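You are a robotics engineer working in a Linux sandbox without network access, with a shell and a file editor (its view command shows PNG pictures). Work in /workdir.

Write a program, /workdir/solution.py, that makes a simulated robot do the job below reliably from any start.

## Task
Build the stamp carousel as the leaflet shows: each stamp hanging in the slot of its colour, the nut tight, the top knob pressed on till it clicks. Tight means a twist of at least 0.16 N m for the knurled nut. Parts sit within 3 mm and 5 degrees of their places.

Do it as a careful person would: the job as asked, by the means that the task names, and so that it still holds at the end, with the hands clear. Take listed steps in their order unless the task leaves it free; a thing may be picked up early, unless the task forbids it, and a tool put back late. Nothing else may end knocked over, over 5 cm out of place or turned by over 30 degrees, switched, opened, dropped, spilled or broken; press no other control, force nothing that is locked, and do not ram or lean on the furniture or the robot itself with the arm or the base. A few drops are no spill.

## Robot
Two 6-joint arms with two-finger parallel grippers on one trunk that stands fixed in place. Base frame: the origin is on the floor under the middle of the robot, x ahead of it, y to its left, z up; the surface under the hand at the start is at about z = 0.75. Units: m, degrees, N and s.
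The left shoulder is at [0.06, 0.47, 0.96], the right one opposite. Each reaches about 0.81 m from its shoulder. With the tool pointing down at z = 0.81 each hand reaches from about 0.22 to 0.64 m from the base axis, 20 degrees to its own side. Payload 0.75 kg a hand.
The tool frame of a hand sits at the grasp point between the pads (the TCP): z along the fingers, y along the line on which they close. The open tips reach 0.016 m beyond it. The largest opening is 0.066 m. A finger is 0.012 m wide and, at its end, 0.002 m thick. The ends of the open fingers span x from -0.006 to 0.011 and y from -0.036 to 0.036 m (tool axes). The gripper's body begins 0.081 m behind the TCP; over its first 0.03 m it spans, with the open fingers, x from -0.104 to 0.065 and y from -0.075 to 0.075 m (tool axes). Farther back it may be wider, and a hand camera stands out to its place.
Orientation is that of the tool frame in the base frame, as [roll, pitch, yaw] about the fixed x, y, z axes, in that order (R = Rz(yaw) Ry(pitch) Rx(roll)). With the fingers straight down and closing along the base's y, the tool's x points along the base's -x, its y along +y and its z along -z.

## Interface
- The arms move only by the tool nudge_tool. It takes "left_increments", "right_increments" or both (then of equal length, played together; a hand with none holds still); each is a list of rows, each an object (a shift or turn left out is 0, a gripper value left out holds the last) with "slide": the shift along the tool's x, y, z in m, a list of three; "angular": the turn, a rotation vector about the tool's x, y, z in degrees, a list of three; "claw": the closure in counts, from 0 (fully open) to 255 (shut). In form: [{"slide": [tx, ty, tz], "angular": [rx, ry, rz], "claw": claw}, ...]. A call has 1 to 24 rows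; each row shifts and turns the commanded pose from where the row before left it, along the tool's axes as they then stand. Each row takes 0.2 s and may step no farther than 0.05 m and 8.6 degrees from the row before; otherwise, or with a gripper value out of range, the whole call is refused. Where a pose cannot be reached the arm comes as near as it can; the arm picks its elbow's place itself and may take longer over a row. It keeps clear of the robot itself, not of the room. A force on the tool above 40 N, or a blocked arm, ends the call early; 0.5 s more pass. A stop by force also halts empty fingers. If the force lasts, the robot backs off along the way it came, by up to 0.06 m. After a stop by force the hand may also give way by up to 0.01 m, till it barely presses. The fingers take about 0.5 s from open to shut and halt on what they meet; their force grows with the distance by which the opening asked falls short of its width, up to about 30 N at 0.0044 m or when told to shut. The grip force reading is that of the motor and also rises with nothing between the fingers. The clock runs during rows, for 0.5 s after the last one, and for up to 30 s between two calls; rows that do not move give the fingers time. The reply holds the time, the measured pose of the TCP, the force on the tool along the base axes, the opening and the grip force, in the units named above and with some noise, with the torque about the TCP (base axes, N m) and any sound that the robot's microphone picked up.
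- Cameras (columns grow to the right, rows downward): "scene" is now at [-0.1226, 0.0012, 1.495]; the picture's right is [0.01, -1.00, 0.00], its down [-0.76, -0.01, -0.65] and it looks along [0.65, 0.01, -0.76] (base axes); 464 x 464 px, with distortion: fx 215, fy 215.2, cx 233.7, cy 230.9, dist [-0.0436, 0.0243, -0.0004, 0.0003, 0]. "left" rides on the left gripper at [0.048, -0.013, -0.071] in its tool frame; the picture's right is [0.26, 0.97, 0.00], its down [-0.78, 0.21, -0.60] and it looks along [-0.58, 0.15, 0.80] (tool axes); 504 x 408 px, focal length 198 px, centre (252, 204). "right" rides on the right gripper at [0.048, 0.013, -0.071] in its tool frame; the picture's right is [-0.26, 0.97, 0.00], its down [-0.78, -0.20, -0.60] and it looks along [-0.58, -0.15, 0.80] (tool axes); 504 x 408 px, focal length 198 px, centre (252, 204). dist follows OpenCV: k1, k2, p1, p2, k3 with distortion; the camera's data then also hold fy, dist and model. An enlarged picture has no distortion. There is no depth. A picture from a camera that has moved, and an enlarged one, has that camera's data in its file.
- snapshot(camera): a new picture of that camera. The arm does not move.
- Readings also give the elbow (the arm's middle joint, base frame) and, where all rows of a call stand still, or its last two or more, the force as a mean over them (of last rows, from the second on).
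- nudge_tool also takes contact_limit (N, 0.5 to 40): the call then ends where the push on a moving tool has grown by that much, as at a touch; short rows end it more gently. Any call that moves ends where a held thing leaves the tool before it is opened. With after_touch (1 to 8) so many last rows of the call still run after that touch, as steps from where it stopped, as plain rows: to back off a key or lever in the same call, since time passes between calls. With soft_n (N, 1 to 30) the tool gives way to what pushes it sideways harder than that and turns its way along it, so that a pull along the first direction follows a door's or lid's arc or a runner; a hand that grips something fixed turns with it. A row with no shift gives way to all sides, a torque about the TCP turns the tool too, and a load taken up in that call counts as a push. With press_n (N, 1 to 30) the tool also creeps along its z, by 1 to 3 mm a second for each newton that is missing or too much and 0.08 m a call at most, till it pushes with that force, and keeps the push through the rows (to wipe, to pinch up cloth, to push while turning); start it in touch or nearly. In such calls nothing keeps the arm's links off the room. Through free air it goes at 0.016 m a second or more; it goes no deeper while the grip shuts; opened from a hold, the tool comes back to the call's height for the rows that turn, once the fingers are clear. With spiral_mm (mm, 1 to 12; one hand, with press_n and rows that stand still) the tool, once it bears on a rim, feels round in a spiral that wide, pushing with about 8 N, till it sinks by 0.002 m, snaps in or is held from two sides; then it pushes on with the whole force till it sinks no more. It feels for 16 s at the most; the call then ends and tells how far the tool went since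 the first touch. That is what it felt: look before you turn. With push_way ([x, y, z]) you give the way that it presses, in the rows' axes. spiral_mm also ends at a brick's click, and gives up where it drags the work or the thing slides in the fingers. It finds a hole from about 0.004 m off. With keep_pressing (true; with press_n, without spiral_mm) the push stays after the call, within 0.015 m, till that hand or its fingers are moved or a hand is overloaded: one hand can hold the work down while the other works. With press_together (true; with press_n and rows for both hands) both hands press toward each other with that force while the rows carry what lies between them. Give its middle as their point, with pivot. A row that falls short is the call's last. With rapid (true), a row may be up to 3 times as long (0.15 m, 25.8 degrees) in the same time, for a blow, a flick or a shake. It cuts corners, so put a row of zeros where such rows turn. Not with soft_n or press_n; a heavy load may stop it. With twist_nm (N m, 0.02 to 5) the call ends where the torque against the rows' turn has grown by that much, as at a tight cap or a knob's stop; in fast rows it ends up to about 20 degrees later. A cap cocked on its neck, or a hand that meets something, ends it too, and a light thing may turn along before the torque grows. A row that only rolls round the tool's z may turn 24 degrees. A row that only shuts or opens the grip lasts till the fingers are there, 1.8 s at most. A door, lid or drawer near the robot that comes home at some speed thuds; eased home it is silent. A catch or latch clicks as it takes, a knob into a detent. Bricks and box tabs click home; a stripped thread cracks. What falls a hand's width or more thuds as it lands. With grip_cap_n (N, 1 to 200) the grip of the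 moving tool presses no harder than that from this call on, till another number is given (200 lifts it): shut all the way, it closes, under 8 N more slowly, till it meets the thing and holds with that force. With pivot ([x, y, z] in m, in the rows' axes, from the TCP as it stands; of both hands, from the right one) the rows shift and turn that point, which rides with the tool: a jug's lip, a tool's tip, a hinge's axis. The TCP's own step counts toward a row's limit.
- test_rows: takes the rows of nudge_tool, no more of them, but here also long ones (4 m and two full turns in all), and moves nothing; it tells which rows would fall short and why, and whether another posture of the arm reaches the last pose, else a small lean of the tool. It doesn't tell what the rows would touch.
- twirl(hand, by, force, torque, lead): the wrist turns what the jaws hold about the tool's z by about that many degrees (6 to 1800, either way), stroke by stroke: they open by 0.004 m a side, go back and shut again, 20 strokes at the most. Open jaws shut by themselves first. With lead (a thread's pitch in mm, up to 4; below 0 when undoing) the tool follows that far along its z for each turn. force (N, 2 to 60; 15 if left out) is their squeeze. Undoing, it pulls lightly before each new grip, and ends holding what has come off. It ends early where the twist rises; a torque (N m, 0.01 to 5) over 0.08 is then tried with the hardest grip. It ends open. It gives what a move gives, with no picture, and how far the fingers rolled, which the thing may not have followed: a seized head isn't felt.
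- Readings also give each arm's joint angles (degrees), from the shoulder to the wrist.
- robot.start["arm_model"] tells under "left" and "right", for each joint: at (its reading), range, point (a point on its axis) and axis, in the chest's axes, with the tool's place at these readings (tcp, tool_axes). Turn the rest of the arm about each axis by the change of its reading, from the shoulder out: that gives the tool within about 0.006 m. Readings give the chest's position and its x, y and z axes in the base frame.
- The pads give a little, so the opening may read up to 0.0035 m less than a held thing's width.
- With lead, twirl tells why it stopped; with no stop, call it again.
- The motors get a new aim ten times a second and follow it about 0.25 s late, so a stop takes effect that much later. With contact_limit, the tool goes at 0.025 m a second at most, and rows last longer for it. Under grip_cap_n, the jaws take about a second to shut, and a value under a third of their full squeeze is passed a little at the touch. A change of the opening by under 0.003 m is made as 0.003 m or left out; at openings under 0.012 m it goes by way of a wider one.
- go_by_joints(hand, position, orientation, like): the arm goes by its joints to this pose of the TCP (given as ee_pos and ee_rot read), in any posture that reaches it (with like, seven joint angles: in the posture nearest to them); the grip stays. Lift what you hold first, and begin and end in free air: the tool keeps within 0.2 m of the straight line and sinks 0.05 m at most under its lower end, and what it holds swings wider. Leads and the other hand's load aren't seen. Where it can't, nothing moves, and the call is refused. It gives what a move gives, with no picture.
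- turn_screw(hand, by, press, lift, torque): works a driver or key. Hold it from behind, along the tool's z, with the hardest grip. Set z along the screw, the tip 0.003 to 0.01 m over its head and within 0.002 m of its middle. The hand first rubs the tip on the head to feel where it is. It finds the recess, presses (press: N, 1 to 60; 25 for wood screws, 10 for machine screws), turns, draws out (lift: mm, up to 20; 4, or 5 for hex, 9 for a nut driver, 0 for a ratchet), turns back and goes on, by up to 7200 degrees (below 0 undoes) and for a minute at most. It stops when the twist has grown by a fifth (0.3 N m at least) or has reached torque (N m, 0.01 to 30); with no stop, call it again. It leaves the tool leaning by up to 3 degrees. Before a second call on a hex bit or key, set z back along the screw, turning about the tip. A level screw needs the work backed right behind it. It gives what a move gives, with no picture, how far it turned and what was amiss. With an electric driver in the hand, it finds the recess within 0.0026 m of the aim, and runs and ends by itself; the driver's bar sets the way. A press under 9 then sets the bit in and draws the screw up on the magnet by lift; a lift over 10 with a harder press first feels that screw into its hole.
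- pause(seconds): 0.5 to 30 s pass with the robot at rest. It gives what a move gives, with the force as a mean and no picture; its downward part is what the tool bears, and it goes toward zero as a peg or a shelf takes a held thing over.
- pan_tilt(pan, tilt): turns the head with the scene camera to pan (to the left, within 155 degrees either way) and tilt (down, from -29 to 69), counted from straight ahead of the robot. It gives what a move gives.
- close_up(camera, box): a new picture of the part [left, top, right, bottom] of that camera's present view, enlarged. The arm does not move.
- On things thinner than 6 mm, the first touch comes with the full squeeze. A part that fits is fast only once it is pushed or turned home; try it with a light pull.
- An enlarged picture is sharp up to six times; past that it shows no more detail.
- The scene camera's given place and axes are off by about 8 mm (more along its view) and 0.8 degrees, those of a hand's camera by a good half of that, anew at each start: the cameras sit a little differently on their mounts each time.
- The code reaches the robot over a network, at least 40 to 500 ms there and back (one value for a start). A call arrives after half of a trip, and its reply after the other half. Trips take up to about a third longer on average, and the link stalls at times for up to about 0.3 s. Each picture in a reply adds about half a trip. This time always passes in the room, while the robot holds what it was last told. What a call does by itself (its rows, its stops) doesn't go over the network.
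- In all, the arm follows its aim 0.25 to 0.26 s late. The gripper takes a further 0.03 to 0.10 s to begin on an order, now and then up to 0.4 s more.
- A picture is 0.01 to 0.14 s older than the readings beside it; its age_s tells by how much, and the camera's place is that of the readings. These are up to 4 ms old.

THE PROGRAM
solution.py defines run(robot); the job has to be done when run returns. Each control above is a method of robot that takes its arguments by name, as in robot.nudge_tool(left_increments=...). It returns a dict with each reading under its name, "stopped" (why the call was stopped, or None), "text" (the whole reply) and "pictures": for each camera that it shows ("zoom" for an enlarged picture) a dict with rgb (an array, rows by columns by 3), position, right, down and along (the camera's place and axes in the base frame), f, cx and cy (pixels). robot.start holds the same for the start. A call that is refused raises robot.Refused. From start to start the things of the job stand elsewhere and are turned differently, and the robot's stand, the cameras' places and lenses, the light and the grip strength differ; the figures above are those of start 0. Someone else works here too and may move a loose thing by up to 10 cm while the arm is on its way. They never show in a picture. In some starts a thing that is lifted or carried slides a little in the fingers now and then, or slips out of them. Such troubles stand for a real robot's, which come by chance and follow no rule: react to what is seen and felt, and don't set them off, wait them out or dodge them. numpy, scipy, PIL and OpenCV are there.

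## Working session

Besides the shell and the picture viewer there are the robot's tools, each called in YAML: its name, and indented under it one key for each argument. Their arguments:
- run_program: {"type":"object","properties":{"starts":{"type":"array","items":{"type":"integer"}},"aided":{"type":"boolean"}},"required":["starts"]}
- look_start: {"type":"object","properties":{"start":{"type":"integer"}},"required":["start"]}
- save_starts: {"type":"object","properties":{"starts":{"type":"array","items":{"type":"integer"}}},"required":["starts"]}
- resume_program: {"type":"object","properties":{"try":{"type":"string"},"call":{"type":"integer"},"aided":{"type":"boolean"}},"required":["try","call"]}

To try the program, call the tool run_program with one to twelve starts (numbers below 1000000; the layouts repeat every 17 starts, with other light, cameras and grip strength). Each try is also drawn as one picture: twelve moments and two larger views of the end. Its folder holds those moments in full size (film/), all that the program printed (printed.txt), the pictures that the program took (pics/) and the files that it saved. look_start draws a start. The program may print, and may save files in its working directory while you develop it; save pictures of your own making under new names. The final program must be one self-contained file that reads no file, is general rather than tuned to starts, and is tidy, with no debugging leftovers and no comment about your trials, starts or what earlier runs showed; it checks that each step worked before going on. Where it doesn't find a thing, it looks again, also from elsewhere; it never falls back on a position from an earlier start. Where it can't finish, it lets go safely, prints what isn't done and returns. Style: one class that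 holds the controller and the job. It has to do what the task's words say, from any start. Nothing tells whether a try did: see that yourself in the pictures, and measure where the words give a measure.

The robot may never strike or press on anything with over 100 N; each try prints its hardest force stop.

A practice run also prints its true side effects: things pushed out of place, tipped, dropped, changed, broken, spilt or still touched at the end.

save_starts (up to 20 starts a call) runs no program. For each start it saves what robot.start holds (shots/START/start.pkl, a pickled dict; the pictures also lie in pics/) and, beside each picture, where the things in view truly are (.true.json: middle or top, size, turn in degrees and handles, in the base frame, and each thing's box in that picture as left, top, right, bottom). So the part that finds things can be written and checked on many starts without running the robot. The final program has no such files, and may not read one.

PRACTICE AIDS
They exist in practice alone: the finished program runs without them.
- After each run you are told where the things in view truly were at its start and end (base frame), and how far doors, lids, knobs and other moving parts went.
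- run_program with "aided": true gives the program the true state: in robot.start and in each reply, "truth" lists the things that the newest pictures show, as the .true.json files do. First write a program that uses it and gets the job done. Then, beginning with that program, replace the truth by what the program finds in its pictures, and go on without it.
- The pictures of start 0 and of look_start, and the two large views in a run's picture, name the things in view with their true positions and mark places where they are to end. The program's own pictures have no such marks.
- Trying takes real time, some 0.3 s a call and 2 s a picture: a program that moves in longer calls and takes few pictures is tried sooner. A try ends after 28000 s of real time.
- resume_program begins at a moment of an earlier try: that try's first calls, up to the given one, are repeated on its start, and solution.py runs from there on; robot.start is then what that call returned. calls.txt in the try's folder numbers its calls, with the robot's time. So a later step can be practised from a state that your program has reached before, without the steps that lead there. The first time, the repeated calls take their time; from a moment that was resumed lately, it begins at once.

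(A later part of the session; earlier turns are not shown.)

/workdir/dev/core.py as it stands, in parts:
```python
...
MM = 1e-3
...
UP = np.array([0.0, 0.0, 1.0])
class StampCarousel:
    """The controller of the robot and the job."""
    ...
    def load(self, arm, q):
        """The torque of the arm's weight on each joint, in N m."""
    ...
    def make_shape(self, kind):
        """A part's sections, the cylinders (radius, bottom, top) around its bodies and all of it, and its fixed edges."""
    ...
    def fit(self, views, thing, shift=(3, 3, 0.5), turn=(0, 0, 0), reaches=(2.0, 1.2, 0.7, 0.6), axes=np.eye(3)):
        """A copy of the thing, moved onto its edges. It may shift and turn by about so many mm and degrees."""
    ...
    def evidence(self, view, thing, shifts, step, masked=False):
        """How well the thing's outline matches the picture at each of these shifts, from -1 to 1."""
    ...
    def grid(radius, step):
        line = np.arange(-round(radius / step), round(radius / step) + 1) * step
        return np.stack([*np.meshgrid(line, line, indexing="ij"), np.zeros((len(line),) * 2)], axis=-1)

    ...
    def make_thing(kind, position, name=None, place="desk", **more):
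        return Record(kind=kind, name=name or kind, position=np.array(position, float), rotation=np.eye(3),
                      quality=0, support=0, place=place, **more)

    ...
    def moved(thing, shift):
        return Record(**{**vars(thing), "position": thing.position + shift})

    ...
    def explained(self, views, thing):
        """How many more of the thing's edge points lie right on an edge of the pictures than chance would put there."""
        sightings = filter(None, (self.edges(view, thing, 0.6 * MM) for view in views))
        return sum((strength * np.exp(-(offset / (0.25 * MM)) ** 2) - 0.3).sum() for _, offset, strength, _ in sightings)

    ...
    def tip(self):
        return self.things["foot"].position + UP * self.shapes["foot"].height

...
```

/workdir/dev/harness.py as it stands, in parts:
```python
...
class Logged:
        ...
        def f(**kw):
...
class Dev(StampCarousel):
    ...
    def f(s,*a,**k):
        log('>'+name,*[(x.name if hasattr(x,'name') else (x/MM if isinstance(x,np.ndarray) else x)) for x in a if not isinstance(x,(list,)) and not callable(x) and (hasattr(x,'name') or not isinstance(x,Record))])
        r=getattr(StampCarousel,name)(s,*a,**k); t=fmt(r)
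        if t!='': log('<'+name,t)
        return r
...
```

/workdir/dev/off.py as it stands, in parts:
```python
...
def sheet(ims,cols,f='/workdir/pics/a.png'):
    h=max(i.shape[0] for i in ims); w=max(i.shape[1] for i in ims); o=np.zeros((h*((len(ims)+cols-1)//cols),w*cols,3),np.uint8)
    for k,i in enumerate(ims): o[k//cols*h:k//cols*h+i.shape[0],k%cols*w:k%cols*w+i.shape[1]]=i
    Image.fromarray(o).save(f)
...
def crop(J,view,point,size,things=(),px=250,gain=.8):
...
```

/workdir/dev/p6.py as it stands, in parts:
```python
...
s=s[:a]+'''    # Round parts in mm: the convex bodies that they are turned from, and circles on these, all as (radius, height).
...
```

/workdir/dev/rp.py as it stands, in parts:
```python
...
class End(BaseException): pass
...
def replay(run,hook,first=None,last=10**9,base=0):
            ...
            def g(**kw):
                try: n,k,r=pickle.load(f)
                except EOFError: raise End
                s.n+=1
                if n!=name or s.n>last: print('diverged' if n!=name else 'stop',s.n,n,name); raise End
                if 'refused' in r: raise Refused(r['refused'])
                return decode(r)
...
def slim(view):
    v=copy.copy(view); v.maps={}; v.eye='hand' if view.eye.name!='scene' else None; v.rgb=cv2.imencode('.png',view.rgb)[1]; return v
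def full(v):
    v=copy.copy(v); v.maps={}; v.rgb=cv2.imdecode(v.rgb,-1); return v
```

View /workdir/pics/a.png

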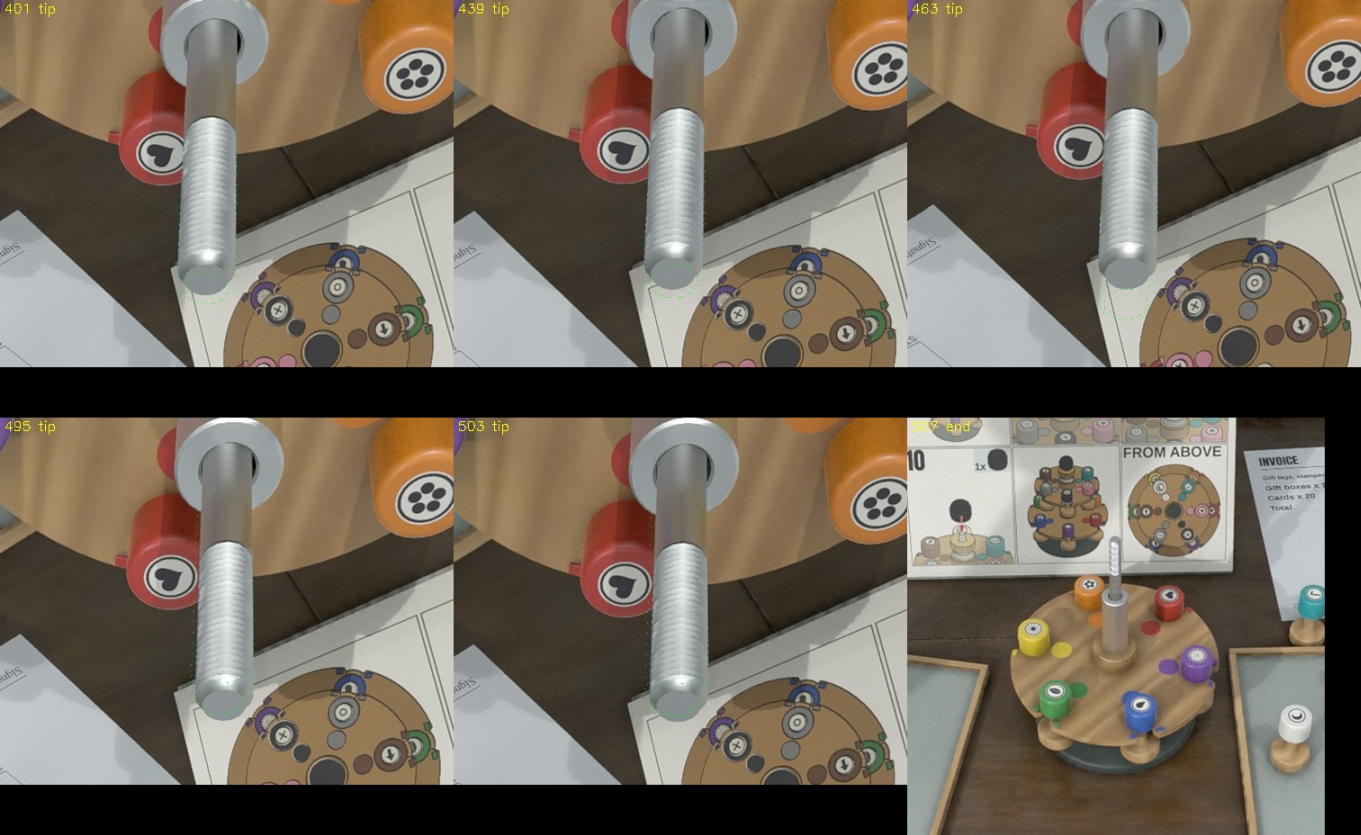

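```bash
cd /workdir; cat dev/rp.py; cat dev/t39.py; cat dev/off.py; cat dev/ed.py; cat dev/m.py; cat dev/build.py
```

```text
"""replay a run with its own code from its first checkpoint; hooks may collect data"""
import sys,os,glob,pickle,importlib.util,tempfile,copy,cv2,numpy as np
class Refused(Exception): pass
class End(BaseException): pass
def decode(r):
    r=dict(r); r['pictures']={c:{k:(cv2.imdecode(v,cv2.IMREAD_UNCHANGED) if k=='rgb' else v) for k,v in p.items()} for c,p in r.get('pictures',{}).items()}
    return r
def replay(run,hook,first=None,last=10**9,base=0):
    run=os.path.abspath(run); spec=importlib.util.spec_from_file_location('sol',run+'/solution.py'); M=importlib.util.module_from_spec(spec); spec.loader.exec_module(M)
    states=sorted(glob.glob(run+'/state_*.pkl')); state=states[0] if first is None else [s for s in states if int(s[-8:-4])<=first][-1]
    n0=int(state[-8:-4]); f=open(run+'/calls.pkl','rb'); st=pickle.load(f)
    for _ in range(n0-base): pickle.load(f)
    os.chdir(tempfile.mkdtemp()); M._overlay=lambda *a:None; M.Dev.save=lambda *a:None
    class Fake:
        def __init__(s): s.start=st[2]; s.Refused=Refused; s.n=n0; s.start=decode(st[2])
        def __getattr__(s,name):
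            def g(**kw):
                try: n,k,r=pickle.load(f)
                except EOFError: raise End
                s.n+=1
                if n!=name or s.n>last: print('diverged' if n!=name else 'stop',s.n,n,name); raise End
                if 'refused' in r: raise Refused(r['refused'])
                return decode(r)
            return g
    M.Logged.put=lambda *a:None
    F=Fake(); hook(M,F)
    try: M.main(F,state)
    except End: pass
def slim(view):
    v=copy.copy(view); v.maps={}; v.eye='hand' if view.eye.name!='scene' else None; v.rgb=cv2.imencode('.png',view.rgb)[1]; return v
def full(v):
    v=copy.copy(v); v.maps={}; v.rgb=cv2.imdecode(v.rgb,-1); return v
from rp import *
H=[];D=[]
for st in (1,2,3,5,6,7,11):
    def hook(M,F):
        mh,md=M.Dev.measure_hold,M.Dev.measure_disc
        def a(s,arm):
            h=copy.deepcopy(arm.held)
            try: return mh(s,arm)
            finally: H.append((st,F.n,h,slim(s.last),copy.deepcopy(arm.held)))
        def b(s,view,name):
            D.append((st,F.n,copy.deepcopy(s.things[name]),slim(view),any(x.held for x in s.arms))); return md(s,view,name)
        M.Dev.measure_hold,M.Dev.measure_disc=a,b
    replay(f'/workdir/runs/033_start{st}',hook); print(st,len(H),len(D))
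pickle.dump((H,D),open('/workdir/dev/holds.pkl','wb'))
import sys,pickle,time,json,glob; sys.path.insert(0,'/workdir/dev')
import build; core=build.load()
from core import *
from PIL import Image
np.set_printoptions(suppress=True,precision=2,linewidth=220)
def old(run):
    """job and views from an early exploration run"""
    L=pickle.load(open(run+'/log.pkl','rb')); st=dict(L[0][2]); st['pictures']={}
    for c in('left','right','scene'):
        p=json.load(open(f'{run}/pics/000_{c}.json')); p={k:(np.array(v) if isinstance(v,list) else v) for k,v in p.items()}; p['rgb']=np.array(Image.open(f'{run}/pics/000_{c}.png').convert('RGB')); st['pictures'][c]=p
    J=StampCarousel(Record(start=st)); V={}; T={}
    for l in L[1:]:
        for t in l[2].get('truth',[]): T[tuple(t['centre'])]=t
        if 'left_ee_pos' in l[2]:
            J.state=l[2]; [J.read(a) for a in J.arms]
        if l[0] in('snapshot','close_up'):
            p=dict(list(l[6].values())[0]); p['rgb']=np.array(Image.open(run+'/'+l[4]+'.png'))
            V[l[4]]=J.make_view({'left':J.left,'right':J.right,'scene':J.head}[l[1]['camera']],p)
    return J,V,list(T.values())
def draw(J,view,things,scale=1,gain=1.0,col=None):
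    im=cv2.resize(np.clip(255*(view.rgb/255.)**gain,0,255).astype(np.uint8),None,fx=scale,fy=scale,interpolation=cv2.INTER_CUBIC)
    for t in things:
        P,_=J.contour(view,t); ok=J.in_sight(view,P); uv=J.project(view,P)*scale
        for (u,v),o in zip(uv,ok):
            if 0<=u<im.shape[1] and 0<=v<im.shape[0]: im[int(v):int(v)+1,int(u):int(u)+1]=(col or (0,255,0)) if o else (255,0,0)
        if ok.any() and getattr(t,'tag',None): u,v=uv[ok].min(0); cv2.putText(im,t.tag,(int(u),int(v)-2),0,.35,(255,255,0))
    return im
def sheet(ims,cols,f='/workdir/pics/a.png'):
    h=max(i.shape[0] for i in ims); w=max(i.shape[1] for i in ims); o=np.zeros((h*((len(ims)+cols-1)//cols),w*cols,3),np.uint8)
    for k,i in enumerate(ims): o[k//cols*h:k//cols*h+i.shape[0],k%cols*w:k%cols*w+i.shape[1]]=i
    Image.fromarray(o).save(f)
def calls(run):
    out=[]; f=open(run+'/calls.pkl','rb')
    while True:
        try: out.append(pickle.load(f))
        except EOFError: return out
def decode(r):
    r=dict(r); r['pictures']={c:{k:(cv2.imdecode(v,cv2.IMREAD_UNCHANGED) if k=='rgb' else v) for k,v in p.items()} for c,p in r.get('pictures',{}).items()}
    return r
def replay(run):
    L=calls(run); J=StampCarousel(Record(start=decode(L[0][2]),Refused=OSError)); V=[]; T={}
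    for i,(n,kw,r) in enumerate(L[1:]):
        for t in r.get('truth',[]): T[tuple(t['centre'])]=t
        if 'left_ee_pos' in r: J.state=r; [J.read(a) for a in J.arms]
        if n in('snapshot','close_up') and 'refused' not in r:
            V.append(J.make_view({'left':J.left,'right':J.right,'scene':J.head}[kw['camera']],list(decode(r)['pictures'].values())[0])); V[-1].n=i+1; V[-1].zoom=n=='close_up'
    return J,V,list(T.values())
def crop(J,view,point,size,things=(),px=250,gain=.8):
    d=(point-view.position)@view.rotation[:,2]; r=size*view.f/d; c=J.project(view,point); k=px/(2*r)
    M=np.array([[k,0,px/2-k*(c[0]-.5)-.5],[0,k,px/2-k*(c[1]-.5)-.5]])
    im=cv2.warpAffine(view.rgb,M,(px,px),flags=cv2.INTER_CUBIC); im=(255*(im/255.)**gain).astype(np.uint8)
    for t in things:
        P,_=J.contour(view,t); ok=J.in_sight(view,P); uv=(J.project(view,P)-c)*k+px/2
        for (u,v),o in zip(uv,ok):
            if 0<=u<px and 0<=v<px: im[int(v),int(u)]=(0,255,0) if o else (255,0,0)
    return im
def best_views(J,V,point,n):
    W=[v for v in V if J.in_sight(v,point[None])[0]]
    return sorted(W,key=lambda v:np.linalg.norm(point-v.position)/v.f)[:n]
def calibrated(run):
    J,V,T=replay(run); E,things,marks=pickle.load(open(run+'/cal.pkl','rb'))
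    for a,e in zip(J.arms+[J.head],E): a.errors=e
    for v in V: J.place_camera(v)
    J.things=things
    for m in marks:
        if m.kind=='cap': m.owner.position=m.position-UP*.052
    return J,V,T,marks
def resumed(run,state):
    """job with the calibration and things of a checkpoint, and all views of the run"""
    J,V,T=replay(run); d=pickle.load(open(f'{run}/state_{state:04d}.pkl','rb'))
    for a,b in zip(J.arms+[J.head],d['arms']+[d['head']]): a.errors=b.errors
    for v in V: J.place_camera(v)
    J.things=d['things']; return J,V,T
import re
def sub(f,a,b):
    f='/workdir/dev/src/'+f; s=open(f).read(); assert s.count(a)==1,(f,a,s.count(a)); open(f,'w').write(s.replace(a,b))
def method(f,name,new):
    """replace a whole method (decorator included)"""
    f='/workdir/dev/src/'+f; s=open(f).read()
    m=re.search(r'(    @staticmethod\n)?    def %s\(.*?\n(?=\n    (def |@static|# -----)|\Z)'%name,s,re.S); assert m,name
    open(f,'w').write(s[:m.start()]+new.lstrip('\n')+s[m.end()+(0 if new.strip() else 1):])
import sys,cv2,numpy as np
# montage: python3 dev/m.py cols scale files...
c=int(sys.argv[1]); s=float(sys.argv[2]); ims=[cv2.imread(f) for f in sys.argv[3:]]
h=max(i.shape[0] for i in ims); w=max(i.shape[1] for i in ims)
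ims=[cv2.copyMakeBorder(i,0,h-i.shape[0],0,w-i.shape[1],0) for i in ims]
while len(ims)%c: ims.append(np.zeros_like(ims[0]))
m=np.vstack([np.hstack(ims[k:k+c]) for k in range(0,len(ims),c)])
cv2.imwrite('/workdir/pics/a.png',cv2.resize(m,None,fx=s,fy=s,interpolation=cv2.INTER_AREA))
import glob,sys
def source(): return ''.join(open(f).read() for f in sorted(glob.glob('/workdir/dev/src/[0-9]*.py')))
def load():
    open('/workdir/dev/core.py','w').write(source()); sys.path.insert(0,'/workdir/dev'); import core; return core
if __name__=='__main__':
    s=source()
    if len(sys.argv)>1: s+='\n'+open('/workdir/dev/harness.py').read()+'\n'+open(sys.argv[1]).read()
    compile(s,'solution.py','exec'); open('/workdir/solution.py','w').write(s); print(len(s.splitlines()),'lines')
```

```bash
cd /workdir/dev; cat > t44.py <<'E'
from rp import *
T=[]
for run in ['034_start115','034_start102','034_start111','034_start114']+['033_start%d'%k for k in (1,2,3,5,6,7,11)]:
    def hook(M,F):
        ft=M.Dev.find_tip
        def a(s,arm,tilt):
            th=copy.deepcopy(s.things); r=None
            try: r=ft(s,arm,tilt); return r
            finally: T.append((run,F.n,arm.name,tilt,th,[slim(v) for v in s.seen[-2:]],r))
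        M.Dev.find_tip=a
    replay(f'/workdir/runs/{run}',hook); print(run,len(T),flush=True)
pickle.dump(T,open('/workdir/dev/tips2.pkl','wb'))
E
OMP_NUM_THREADS=1 timeout 570 python3 t44.py 2>&1 | grep -v -E "^(Trouble|The carousel|Not done)"
```

```text
034_start115 10
034_start102 18
034_start111 28
034_start114 36
033_start1 38
CRASH tilt) if tilt >= 0 else tilt
           ~~~~~~~~~~~~~^^^^^^^^^^^^^^^^^^^^^^^^^^^^^^^^^^^^^^^^^^^^^^^^^
  File "/workdir/runs/033_start2/solution.py", line 1226, in tilt_for
    return tilt
           ^^^^
UnboundLocalError: cannot access local variable 'tilt' where it is not associated with a value

033_start2 40
033_start3 51
033_start5 53
033_start6 55
033_start7 67
CRASH ilt) if tilt >= 0 else tilt
           ~~~~~~~~~~~~~^^^^^^^^^^^^^^^^^^^^^^^^^^^^^^^^^^^^^^^^^^^^^^^^^
  File "/workdir/runs/033_start11/solution.py", line 1226, in tilt_for
    return tilt
           ^^^^
UnboundLocalError: cannot access local variable 'tilt' where it is not associated with a value

033_start11 69
```

```bash
cd /workdir/dev; cat > t45.py <<'E'
from off import *
from rp import full
T=pickle.load(open('tips2.pkl','rb'))
J=StampCarousel.__new__(StampCarousel); J.shapes={k:J.make_shape(k) for k in J.PARTS}; J.head=None; J.studied=[]
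ims=[]
for run,n,arm,tilt,th,V,r in T[:10]:
    if n<390: continue
    J.things=th; V=[full(v) for v in V]; tip=J.tip()
    print(run,n,arm,tilt,tip/MM,None if r is None else r/MM,[ (v.position-tip)/MM for v in V])
    for v in V: ims.append(crop(J,v,tip,.012,[J.make_thing('post',tip,'foot')],px=330))
sheet(ims[:12],4)
E
OMP_NUM_THREADS=1 python3 t45.py
```

```text
034_start115 401 left 23 [464.25 -11.57 927.85] [464.75 -14.27 926.27] [array([-51.01,  69.48,  91.28]), array([-80.64,  45.05,  91.41])]
034_start115 439 left 24 [464.75 -14.27 927.85] None [array([-54.51,  72.86,  93.34]), array([-81.49,  45.94,  93.62])]
034_start115 447 left 24 [464.75 -14.27 927.85] None [array([-51.49,  70.55,  92.38]), array([-80.39,  45.89,  90.13])]
034_start115 455 left 24 [464.75 -14.27 927.85] None [array([-52.03,  71.86,  90.22]), array([-81.79,  46.52,  91.88])]
034_start115 463 left 24 [464.75 -14.27 927.85] [468.17 -16.69 927.85] [array([-51.19,  70.64,  91.02]), array([-80.98,  46.25,  91.  ])]
034_start115 495 left 23 [462.17 -13.69 927.85] None [array([-50.33,  70.62,  92.9 ]), array([-81.01,  44.89,  92.5 ])]
034_start115 503 left 23 [462.17 -13.69 927.85] None [array([-50.2 ,  71.67,  91.85]), array([-79.83,  44.15,  93.85])]
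```

View /workdir/pics/a.png

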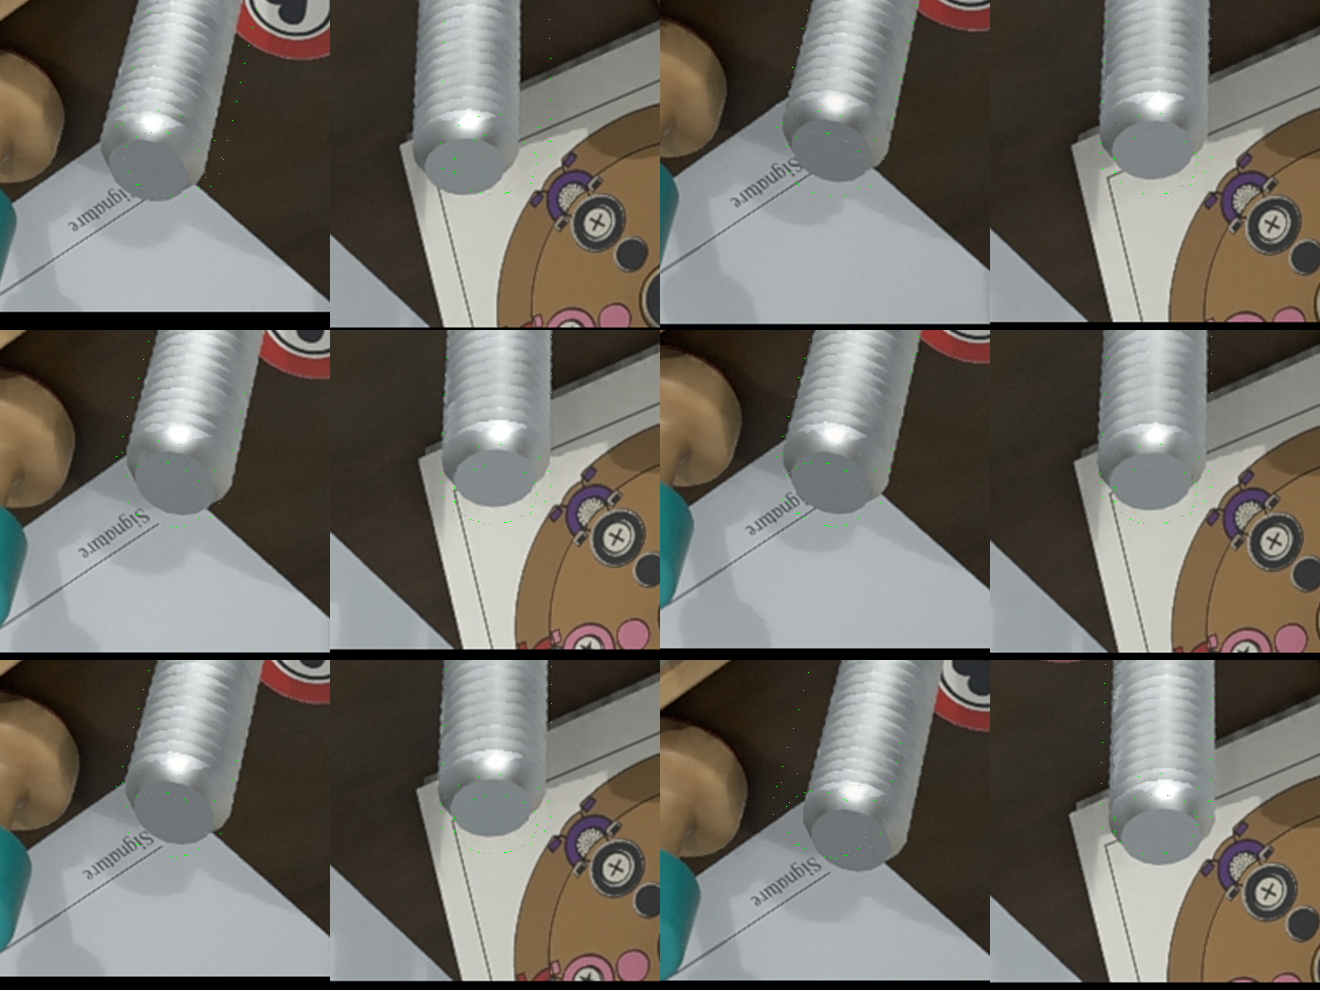

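```bash
cd /workdir/dev; cat > t46.py <<'E'
from off import *
from rp import full
T=pickle.load(open('tips2.pkl','rb'))
J=StampCarousel.__new__(StampCarousel)
J.PARTS=dict(J.PARTS); J.PARTS['tip']=([[(4,-3),(4,-1.2),(2.9,0)]],[(2.9,0)]); J.PARTS['post2']=([[(3.9,-22),(3.9,-1.2),(2.9,0)]],[(2.9,0)])
J.shapes={k:J.make_shape(k) for k in J.PARTS}; J.head=None; J.studied=[]
ims=[]
for run,n,arm,tilt,th,V,r in T:
    J.things=th; V=[full(v) for v in V]; tip=J.tip(); t0=time.time()
    post=J.make_thing('post2',tip,'foot'); end=J.make_thing('tip',tip,'foot')
    parts=[post,end]+[th[name] for name in J.STACK[3:] if th[name].place=='post'][-1:]
    shifts=np.vstack([J.grid(7*MM,MM).reshape(-1,3)+UP*h*MM for h in range(-3,4)])
    sc=sum(J.evidence(v,p,shifts,MM,True) for v in V for p in parts)
    fits=[J.fit(V,J.moved(post,shifts[k]),(2,2,1),reaches=(1.0,0.7,0.5,0.5)) for k in np.argsort(-sc)[:8]]
    ex=[J.explained(V,f) for f in fits]; f=fits[int(np.argmax(ex))]
    sp=np.ptp([g.position for g in fits],axis=0)
    print(run[4:],n,arm[0],tilt,len(parts),'old',None if r is None else (r-tip)/MM,'new',(f.position-tip)/MM,'q%.2f'%f.quality,'ex %.0f %.0f'%(ex[0],max(ex)),'first',(fits[0].position-f.position)/MM,'%.2fs'%(time.time()-t0))
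    ims.append(crop(J,V[1],f.position,.008,[f],px=150))
sheet(ims,10)
E
OMP_NUM_THREADS=1 python3 t46.py | sed 's/  */ /g'
```

```text
start115 108 r 20 2 old [ 0.31 1.91 -0.78] new [ 0.34 1.93 -0.89] q0.59 ex 58 64 first [ 0.27 0.25 -0.47] 0.15s
start115 154 l 23 2 old [-1.14 -4.18 -0.48] new [-0.1 -5.73 -2.27] q0.51 ex 25 66 first [-3.05 2.81 -0.68] 0.20s
start115 367 r 21 2 old [-0.22 1.77 -1.16] new [-0.21 1.74 -1.18] q0.63 ex 51 65 first [ 0.61 0.53 -1.05] 0.17s
start115 401 l 23 2 old [ 0.51 -2.71 -1.57] new [-1.31 -0.04 -3.47] q0.32 ex 37 37 first [0. 0. 0.] 0.17s
start115 439 l 24 2 old None new [-1.97 2.99 -3.13] q0.28 ex 32 38 first [-0.83 -1.51 -0.29] 0.19s
start115 447 l 24 2 old None new [-2.6 4.16 -2.35] q0.31 ex 29 40 first [-0.22 -1.2 -0.91] 0.17s
start115 455 l 24 2 old None new [ 0.99 -1.07 -2.72] q0.46 ex 25 59 first [-3.98 2.52 -0.62] 0.18s
start115 463 l 24 2 old [ 3.42 -2.41 0.01] new [-3.33 1.68 -3.16] q0.32 ex 36 36 first [0. 0. 0.] 0.16s
start115 495 l 23 2 old None new [-0.32 2.27 -2.87] q0.33 ex 35 35 first [0. 0. 0.] 0.17s
start115 503 l 23 2 old None new [-0.88 2.97 -2.11] q0.26 ex 32 34 first [ 0.59 -0.8 -1.06] 0.17s
start102 108 r 25 2 old [-0.99 -0.35 0.65] new [-1.24 -0.53 1.06] q0.57 ex 38 59 first [ 0.81 0.64 -1.21] 0.15s
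start102 139 l 29 2 old [-0.31 1. 0.37] new [-2.66 2.23 -2.43] q0.40 ex 45 50 first [ 0.37 -0.2 -0.48] 0.16s
start102 379 r 27 2 old [ 0.38 -1.09 0.57] new [ 0.1 -1.3 0.98] q0.55 ex 51 51 first [0. 0. 0.] 0.16s
start102 412 l 29 2 old [-0.79 1.65 0.82] new [-2.11 2.34 -3.22] q0.43 ex 44 44 first [0. 0. 0.] 0.15s
start102 450 l 28 2 old [ 0.96 -0.83 -0.28] new [-0.57 1.32 -3.31] q0.32 ex 35 44 first [-0.6 -1.02 0.28] 0.16s
start102 661 r 23 3 old [ 0.05 -0.43 0.45] new [ 0.04 -0.44 0.48] q0.64 ex 58 58 first [0. 0. 0.] 0.18s
start102 723 r 24 3 old [-0.89 -0.29 0.37] new [-1.06 -0.41 0.65] q0.57 ex 51 55 first [ 0.2 0.19 -0.33] 0.17s
start102 1027 r 20 3 old [-1.89 -1.45 0.49] new [-2.11 -1.62 0.99] q0.66 ex 37 41 first [ 0.37 0.21 -0.58] 0.19s
start111 112 l 14 2 old [-0.12 -1.93 -0.29] new [-0.37 -1.78 0.13] q0.62 ex 48 48 first [0. 0. 0.] 0.13s
start111 158 l 13 2 old [-0.2 0.11 0.55] new [-0.41 0.22 1.01] q0.58 ex 51 56 first [-0.16 0.14 0.33] 0.13s
start111 371 l 15 2 old [0.14 0.08 0.18] new [-0.12 0.23 0.68] q0.51 ex 35 58 first [-2.97 1.79 -4.3 ] 0.14s
start111 421 l 13 2 old [-0.39 0.25 0.44] new [-0.53 0.29 1.2 ] q0.55 ex 58 59 first [-0.15 0.1 0.32] 0.14s
start111 707 l 12 3 old [ 0.15 -0.29 0.25] new [-0.01 -0.23 0.95] q0.56 ex 45 54 first [ 0.69 -0.45 -1.2 ] 0.18s
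start111 726 l 12 3 old [-0.16 0.16 0.29] new [-0.25 0.17 0.92] q0.56 ex 53 56 first [-0.2 0.15 0.4 ] 0.17s
start111 750 l 12 3 old [ 0.63 -0.41 -0.25] new [ 0.45 -0.26 0.01] q0.57 ex 26 47 first [ 1.67 -0.77 -2.67] 0.18s
start111 774 l 12 3 old [-0.24 0.35 0.39] new [-0.46 0.49 0.78] q0.55 ex 34 52 first [ 0.4 -0.3 -1.27] 0.17s
start111 829 l 12 3 old [ 0.09 -0.04 0.26] new [-0.21 0.12 0.76] q0.46 ex 36 52 first [ 1.77 -0.71 -2.57] 0.16s
start111 1224 l 10 3 old [ 0.41 0.94 -0.07] new [ 0.36 0.88 -0.07] q0.62 ex 40 40 first [0. 0. 0.] 0.18s
start114 110 l 15 2 old [-2.02 -0.48 0.71] new [-1.51 -0.7 0.83] q0.54 ex 31 39 first [-2.53 0.51 -3.73] 0.14s
start114 159 l 13 2 old [ 0.12 -0.03 0.77] new [-3.91 0.49 -1.42] q0.29 ex 14 40 first [ 0.98 0.31 -0.74] 0.14s
start114 194 l 13 2 old [ 0.25 -0.07 0.76] new [-0.07 0.02 1.24] q0.52 ex 21 53 first [-2.96 1.02 -3.54] 0.13s
start114 526 l 16 2 old [-0.43 0.07 0.6 ] new [-0.78 0.14 1.78] q0.41 ex 20 54 first [ 0.74 -0.23 -1.64] 0.14s
start114 584 l 13 2 old [-0. 0.06 0.85] new [-6.09 3.27 1.8 ] q0.29 ex 36 37 first [ 1.63 -0.09 -2.47] 0.15s
start114 848 l 12 3 old [0.04 0.02 0.85] new [-0.12 0.1 1.28] q0.50 ex 41 41 first [0. 0. 0.] 0.18s
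start114 894 l 13 3 old [ 0.2 -0.22 0.18] new [ 0.03 -0.12 1.29] q0.46 ex 23 51 first [ 1.84 -1.11 -2.99] 0.18s
start114 1206 l 8 3 old [-0.94 0.57 0.14] new [-1.18 0.68 0.77] q0.62 ex 32 32 first [0. 0. 0.] 0.18s
start1 109 l 9 2 old [-1.27 -1.11 0.1 ] new [-1.5 -1.02 1.96] q0.57 ex 39 58 first [ 0.72 -0.46 -1.3 ] 0.13s
start1 162 l 8 2 old [ 0.71 -0.49 -0.61] new [ 0.55 -0.38 1.06] q0.59 ex 43 51 first [-0.31 0.14 0.77] 0.13s
start2 109 r 24 2 old [-0.81 0.91 -0.37] new [-0.86 0.88 1.11] q0.50 ex 51 52 first [ 0.11 0.03 -0.77] 0.14s
start2 144 l 15 2 old [-0.47 -1.36 -0.05] new [-0.35 -1.39 -0.99] q0.58 ex 49 64 first [ 0.34 -0.26 -0.95] 0.14s
start3 111 l 11 2 old [ 0.53 -0.82 -0.41] new [ 0.72 -1.04 -0.95] q0.54 ex 31 59 first [ 0.95 -0. -1.28] 0.14s
start3 165 l 10 2 old [-0.29 0.05 -0.32] new [-0.33 0.02 -0.17] q0.57 ex 52 59 first [ 0.74 -0.35 -1.25] 0.13s
start3 491 l 12 2 old [-0.08 0.02 -0.51] new [ 0.11 -0.05 -0.78] q0.58 ex 58 58 first [0. 0. 0.] 0.15s
start3 537 l 10 2 old [ 0.14 -0.06 -0.18] new [-7.05 -4.72 0.18] q0.39 ex 20 21 first [ 0. -1.46 -1.36] 0.15s
start3 879 l 9 3 old [ 0.47 -0.18 -0.12] new [ 0.46 -0.16 -0.75] q0.64 ex 55 56 first [-0.19 0.1 0.44] 0.18s
start3 905 l 9 3 old [-0.66 0.03 -0.5 ] new [-0.58 -0.01 0.14] q0.61 ex 54 56 first [ 0.24 -0.1 -0.47] 0.18s
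start3 957 l 9 3 old None new [ 0.67 -0.15 -0.78] q0.50 ex 55 55 first [0. 0. 0.] 0.17s
start3 964 l 9 3 old [ 0.03 0.28 -0.75] new [ 0.28 0. -0.22] q0.53 ex 61 63 first [ 0.27 -0.15 -0.56] 0.17s
start3 1353 l 10 3 old None new [-6.97 -3.01 2.23] q0.19 ex 6 12 first [ 0. -1.08 -1.02] 0.17s
start3 1360 l 0 3 old None new [ 5.56 -1.1 -1.88] q0.59 ex 19 40 first [-4.59 1.98 -1.01] 0.17s
start3 1367 l 0 3 old [ 4.67 -0.72 -0.18] new [ 1.11 1.05 -3.37] q0.45 ex 31 31 first [0. 0. 0.] 0.17s
start5 108 l 15 2 old [-0.92 -0.65 -0.31] new [-0.94 -0.65 -1.17] q0.56 ex 42 53 first [ 0.52 -0.4 -0.98] 0.13s
start5 158 l 13 2 old [-0.3 0.21 -0.16] new [-0.28 0.15 -0.93] q0.50 ex 46 51 first [ 0.26 -0.21 -0.5 ] 0.13s
start6 109 l 16 2 old [-0.41 0.99 0.36] new [-0.53 1.15 2.12] q0.59 ex 57 57 first [0. 0. 0.] 0.13s
start6 156 l 14 2 old [ 0.08 -0.01 -0. ] new [-0.07 0.17 1.81] q0.53 ex 54 62 first [-0.29 0.3 0.57] 0.13s
start7 111 l 0 2 old [-0.29 -1.47 -0.27] new [-0.34 -1.48 0.88] q0.57 ex 46 46 first [ 0.21 -0.15 -0.61] 0.12s
start7 158 l 0 2 old [ 0.15 0.28 -0.24] new [ 0.6 0.07 -1. ] q0.66 ex 36 40 first [ 0.22 -0.1 -0.66] 0.13s
start7 361 l 0 2 old [-0.62 0.16 -0.18] new [-0.55 0.12 1.07] q0.52 ex 46 49 first [-0.15 0.06 0.45] 0.13s
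start7 406 l 0 2 old [ 0.55 -0.3 -0.34] new [ 0.59 -0.35 0.15] q0.57 ex 44 49 first [ 0.21 -0.05 -0.7 ] 0.15s
start7 633 l 0 3 old [-0.19 0.17 -0.18] new [-0.1 0.13 -0.06] q0.49 ex 44 47 first [-0.23 0.04 0.77] 0.18s
start7 663 l 0 3 old None new [-0.85 0.21 2.18] q0.45 ex 49 51 first [-0.09 0.02 0.4 ] 0.17s
start7 670 l 0 3 old None new [-0.3 0.06 0.98] q0.43 ex 45 45 first [0. 0. 0.] 0.17s
start7 677 l 0 3 old None new [-0.06 0. 0.15] q0.39 ex 45 45 first [0. 0. 0.] 0.17s
start7 684 l 0 3 old None new [-0.3 -0.04 0.27] q0.43 ex 44 44 first [0. 0. 0.] 0.18s
start7 691 l 0 3 old None new [-0.28 0.05 0.9 ] q0.41 ex 45 45 first [0. 0. 0.] 0.17s
start7 698 l 0 3 old None new [-0.36 0.07 1.11] q0.37 ex 44 44 first [0. 0. 0.] 0.18s
start7 705 l 0 3 old None new [-0.23 0.16 1.53] q0.46 ex 48 49 first [ 0.12 -0.05 -0.46] 0.17s
start11 111 l 0 2 old [-1.32 0.01 -0.04] new [-1.52 0.16 0.95] q0.63 ex 28 41 first [-0.57 0.06 1.64] 0.12s
start11 159 l 0 2 old [ 0.09 0.16 -0.14] new [-0.1 0.27 0.81] q0.60 ex 21 41 first [ 0.88 -0.41 -1.71] 0.12s
```

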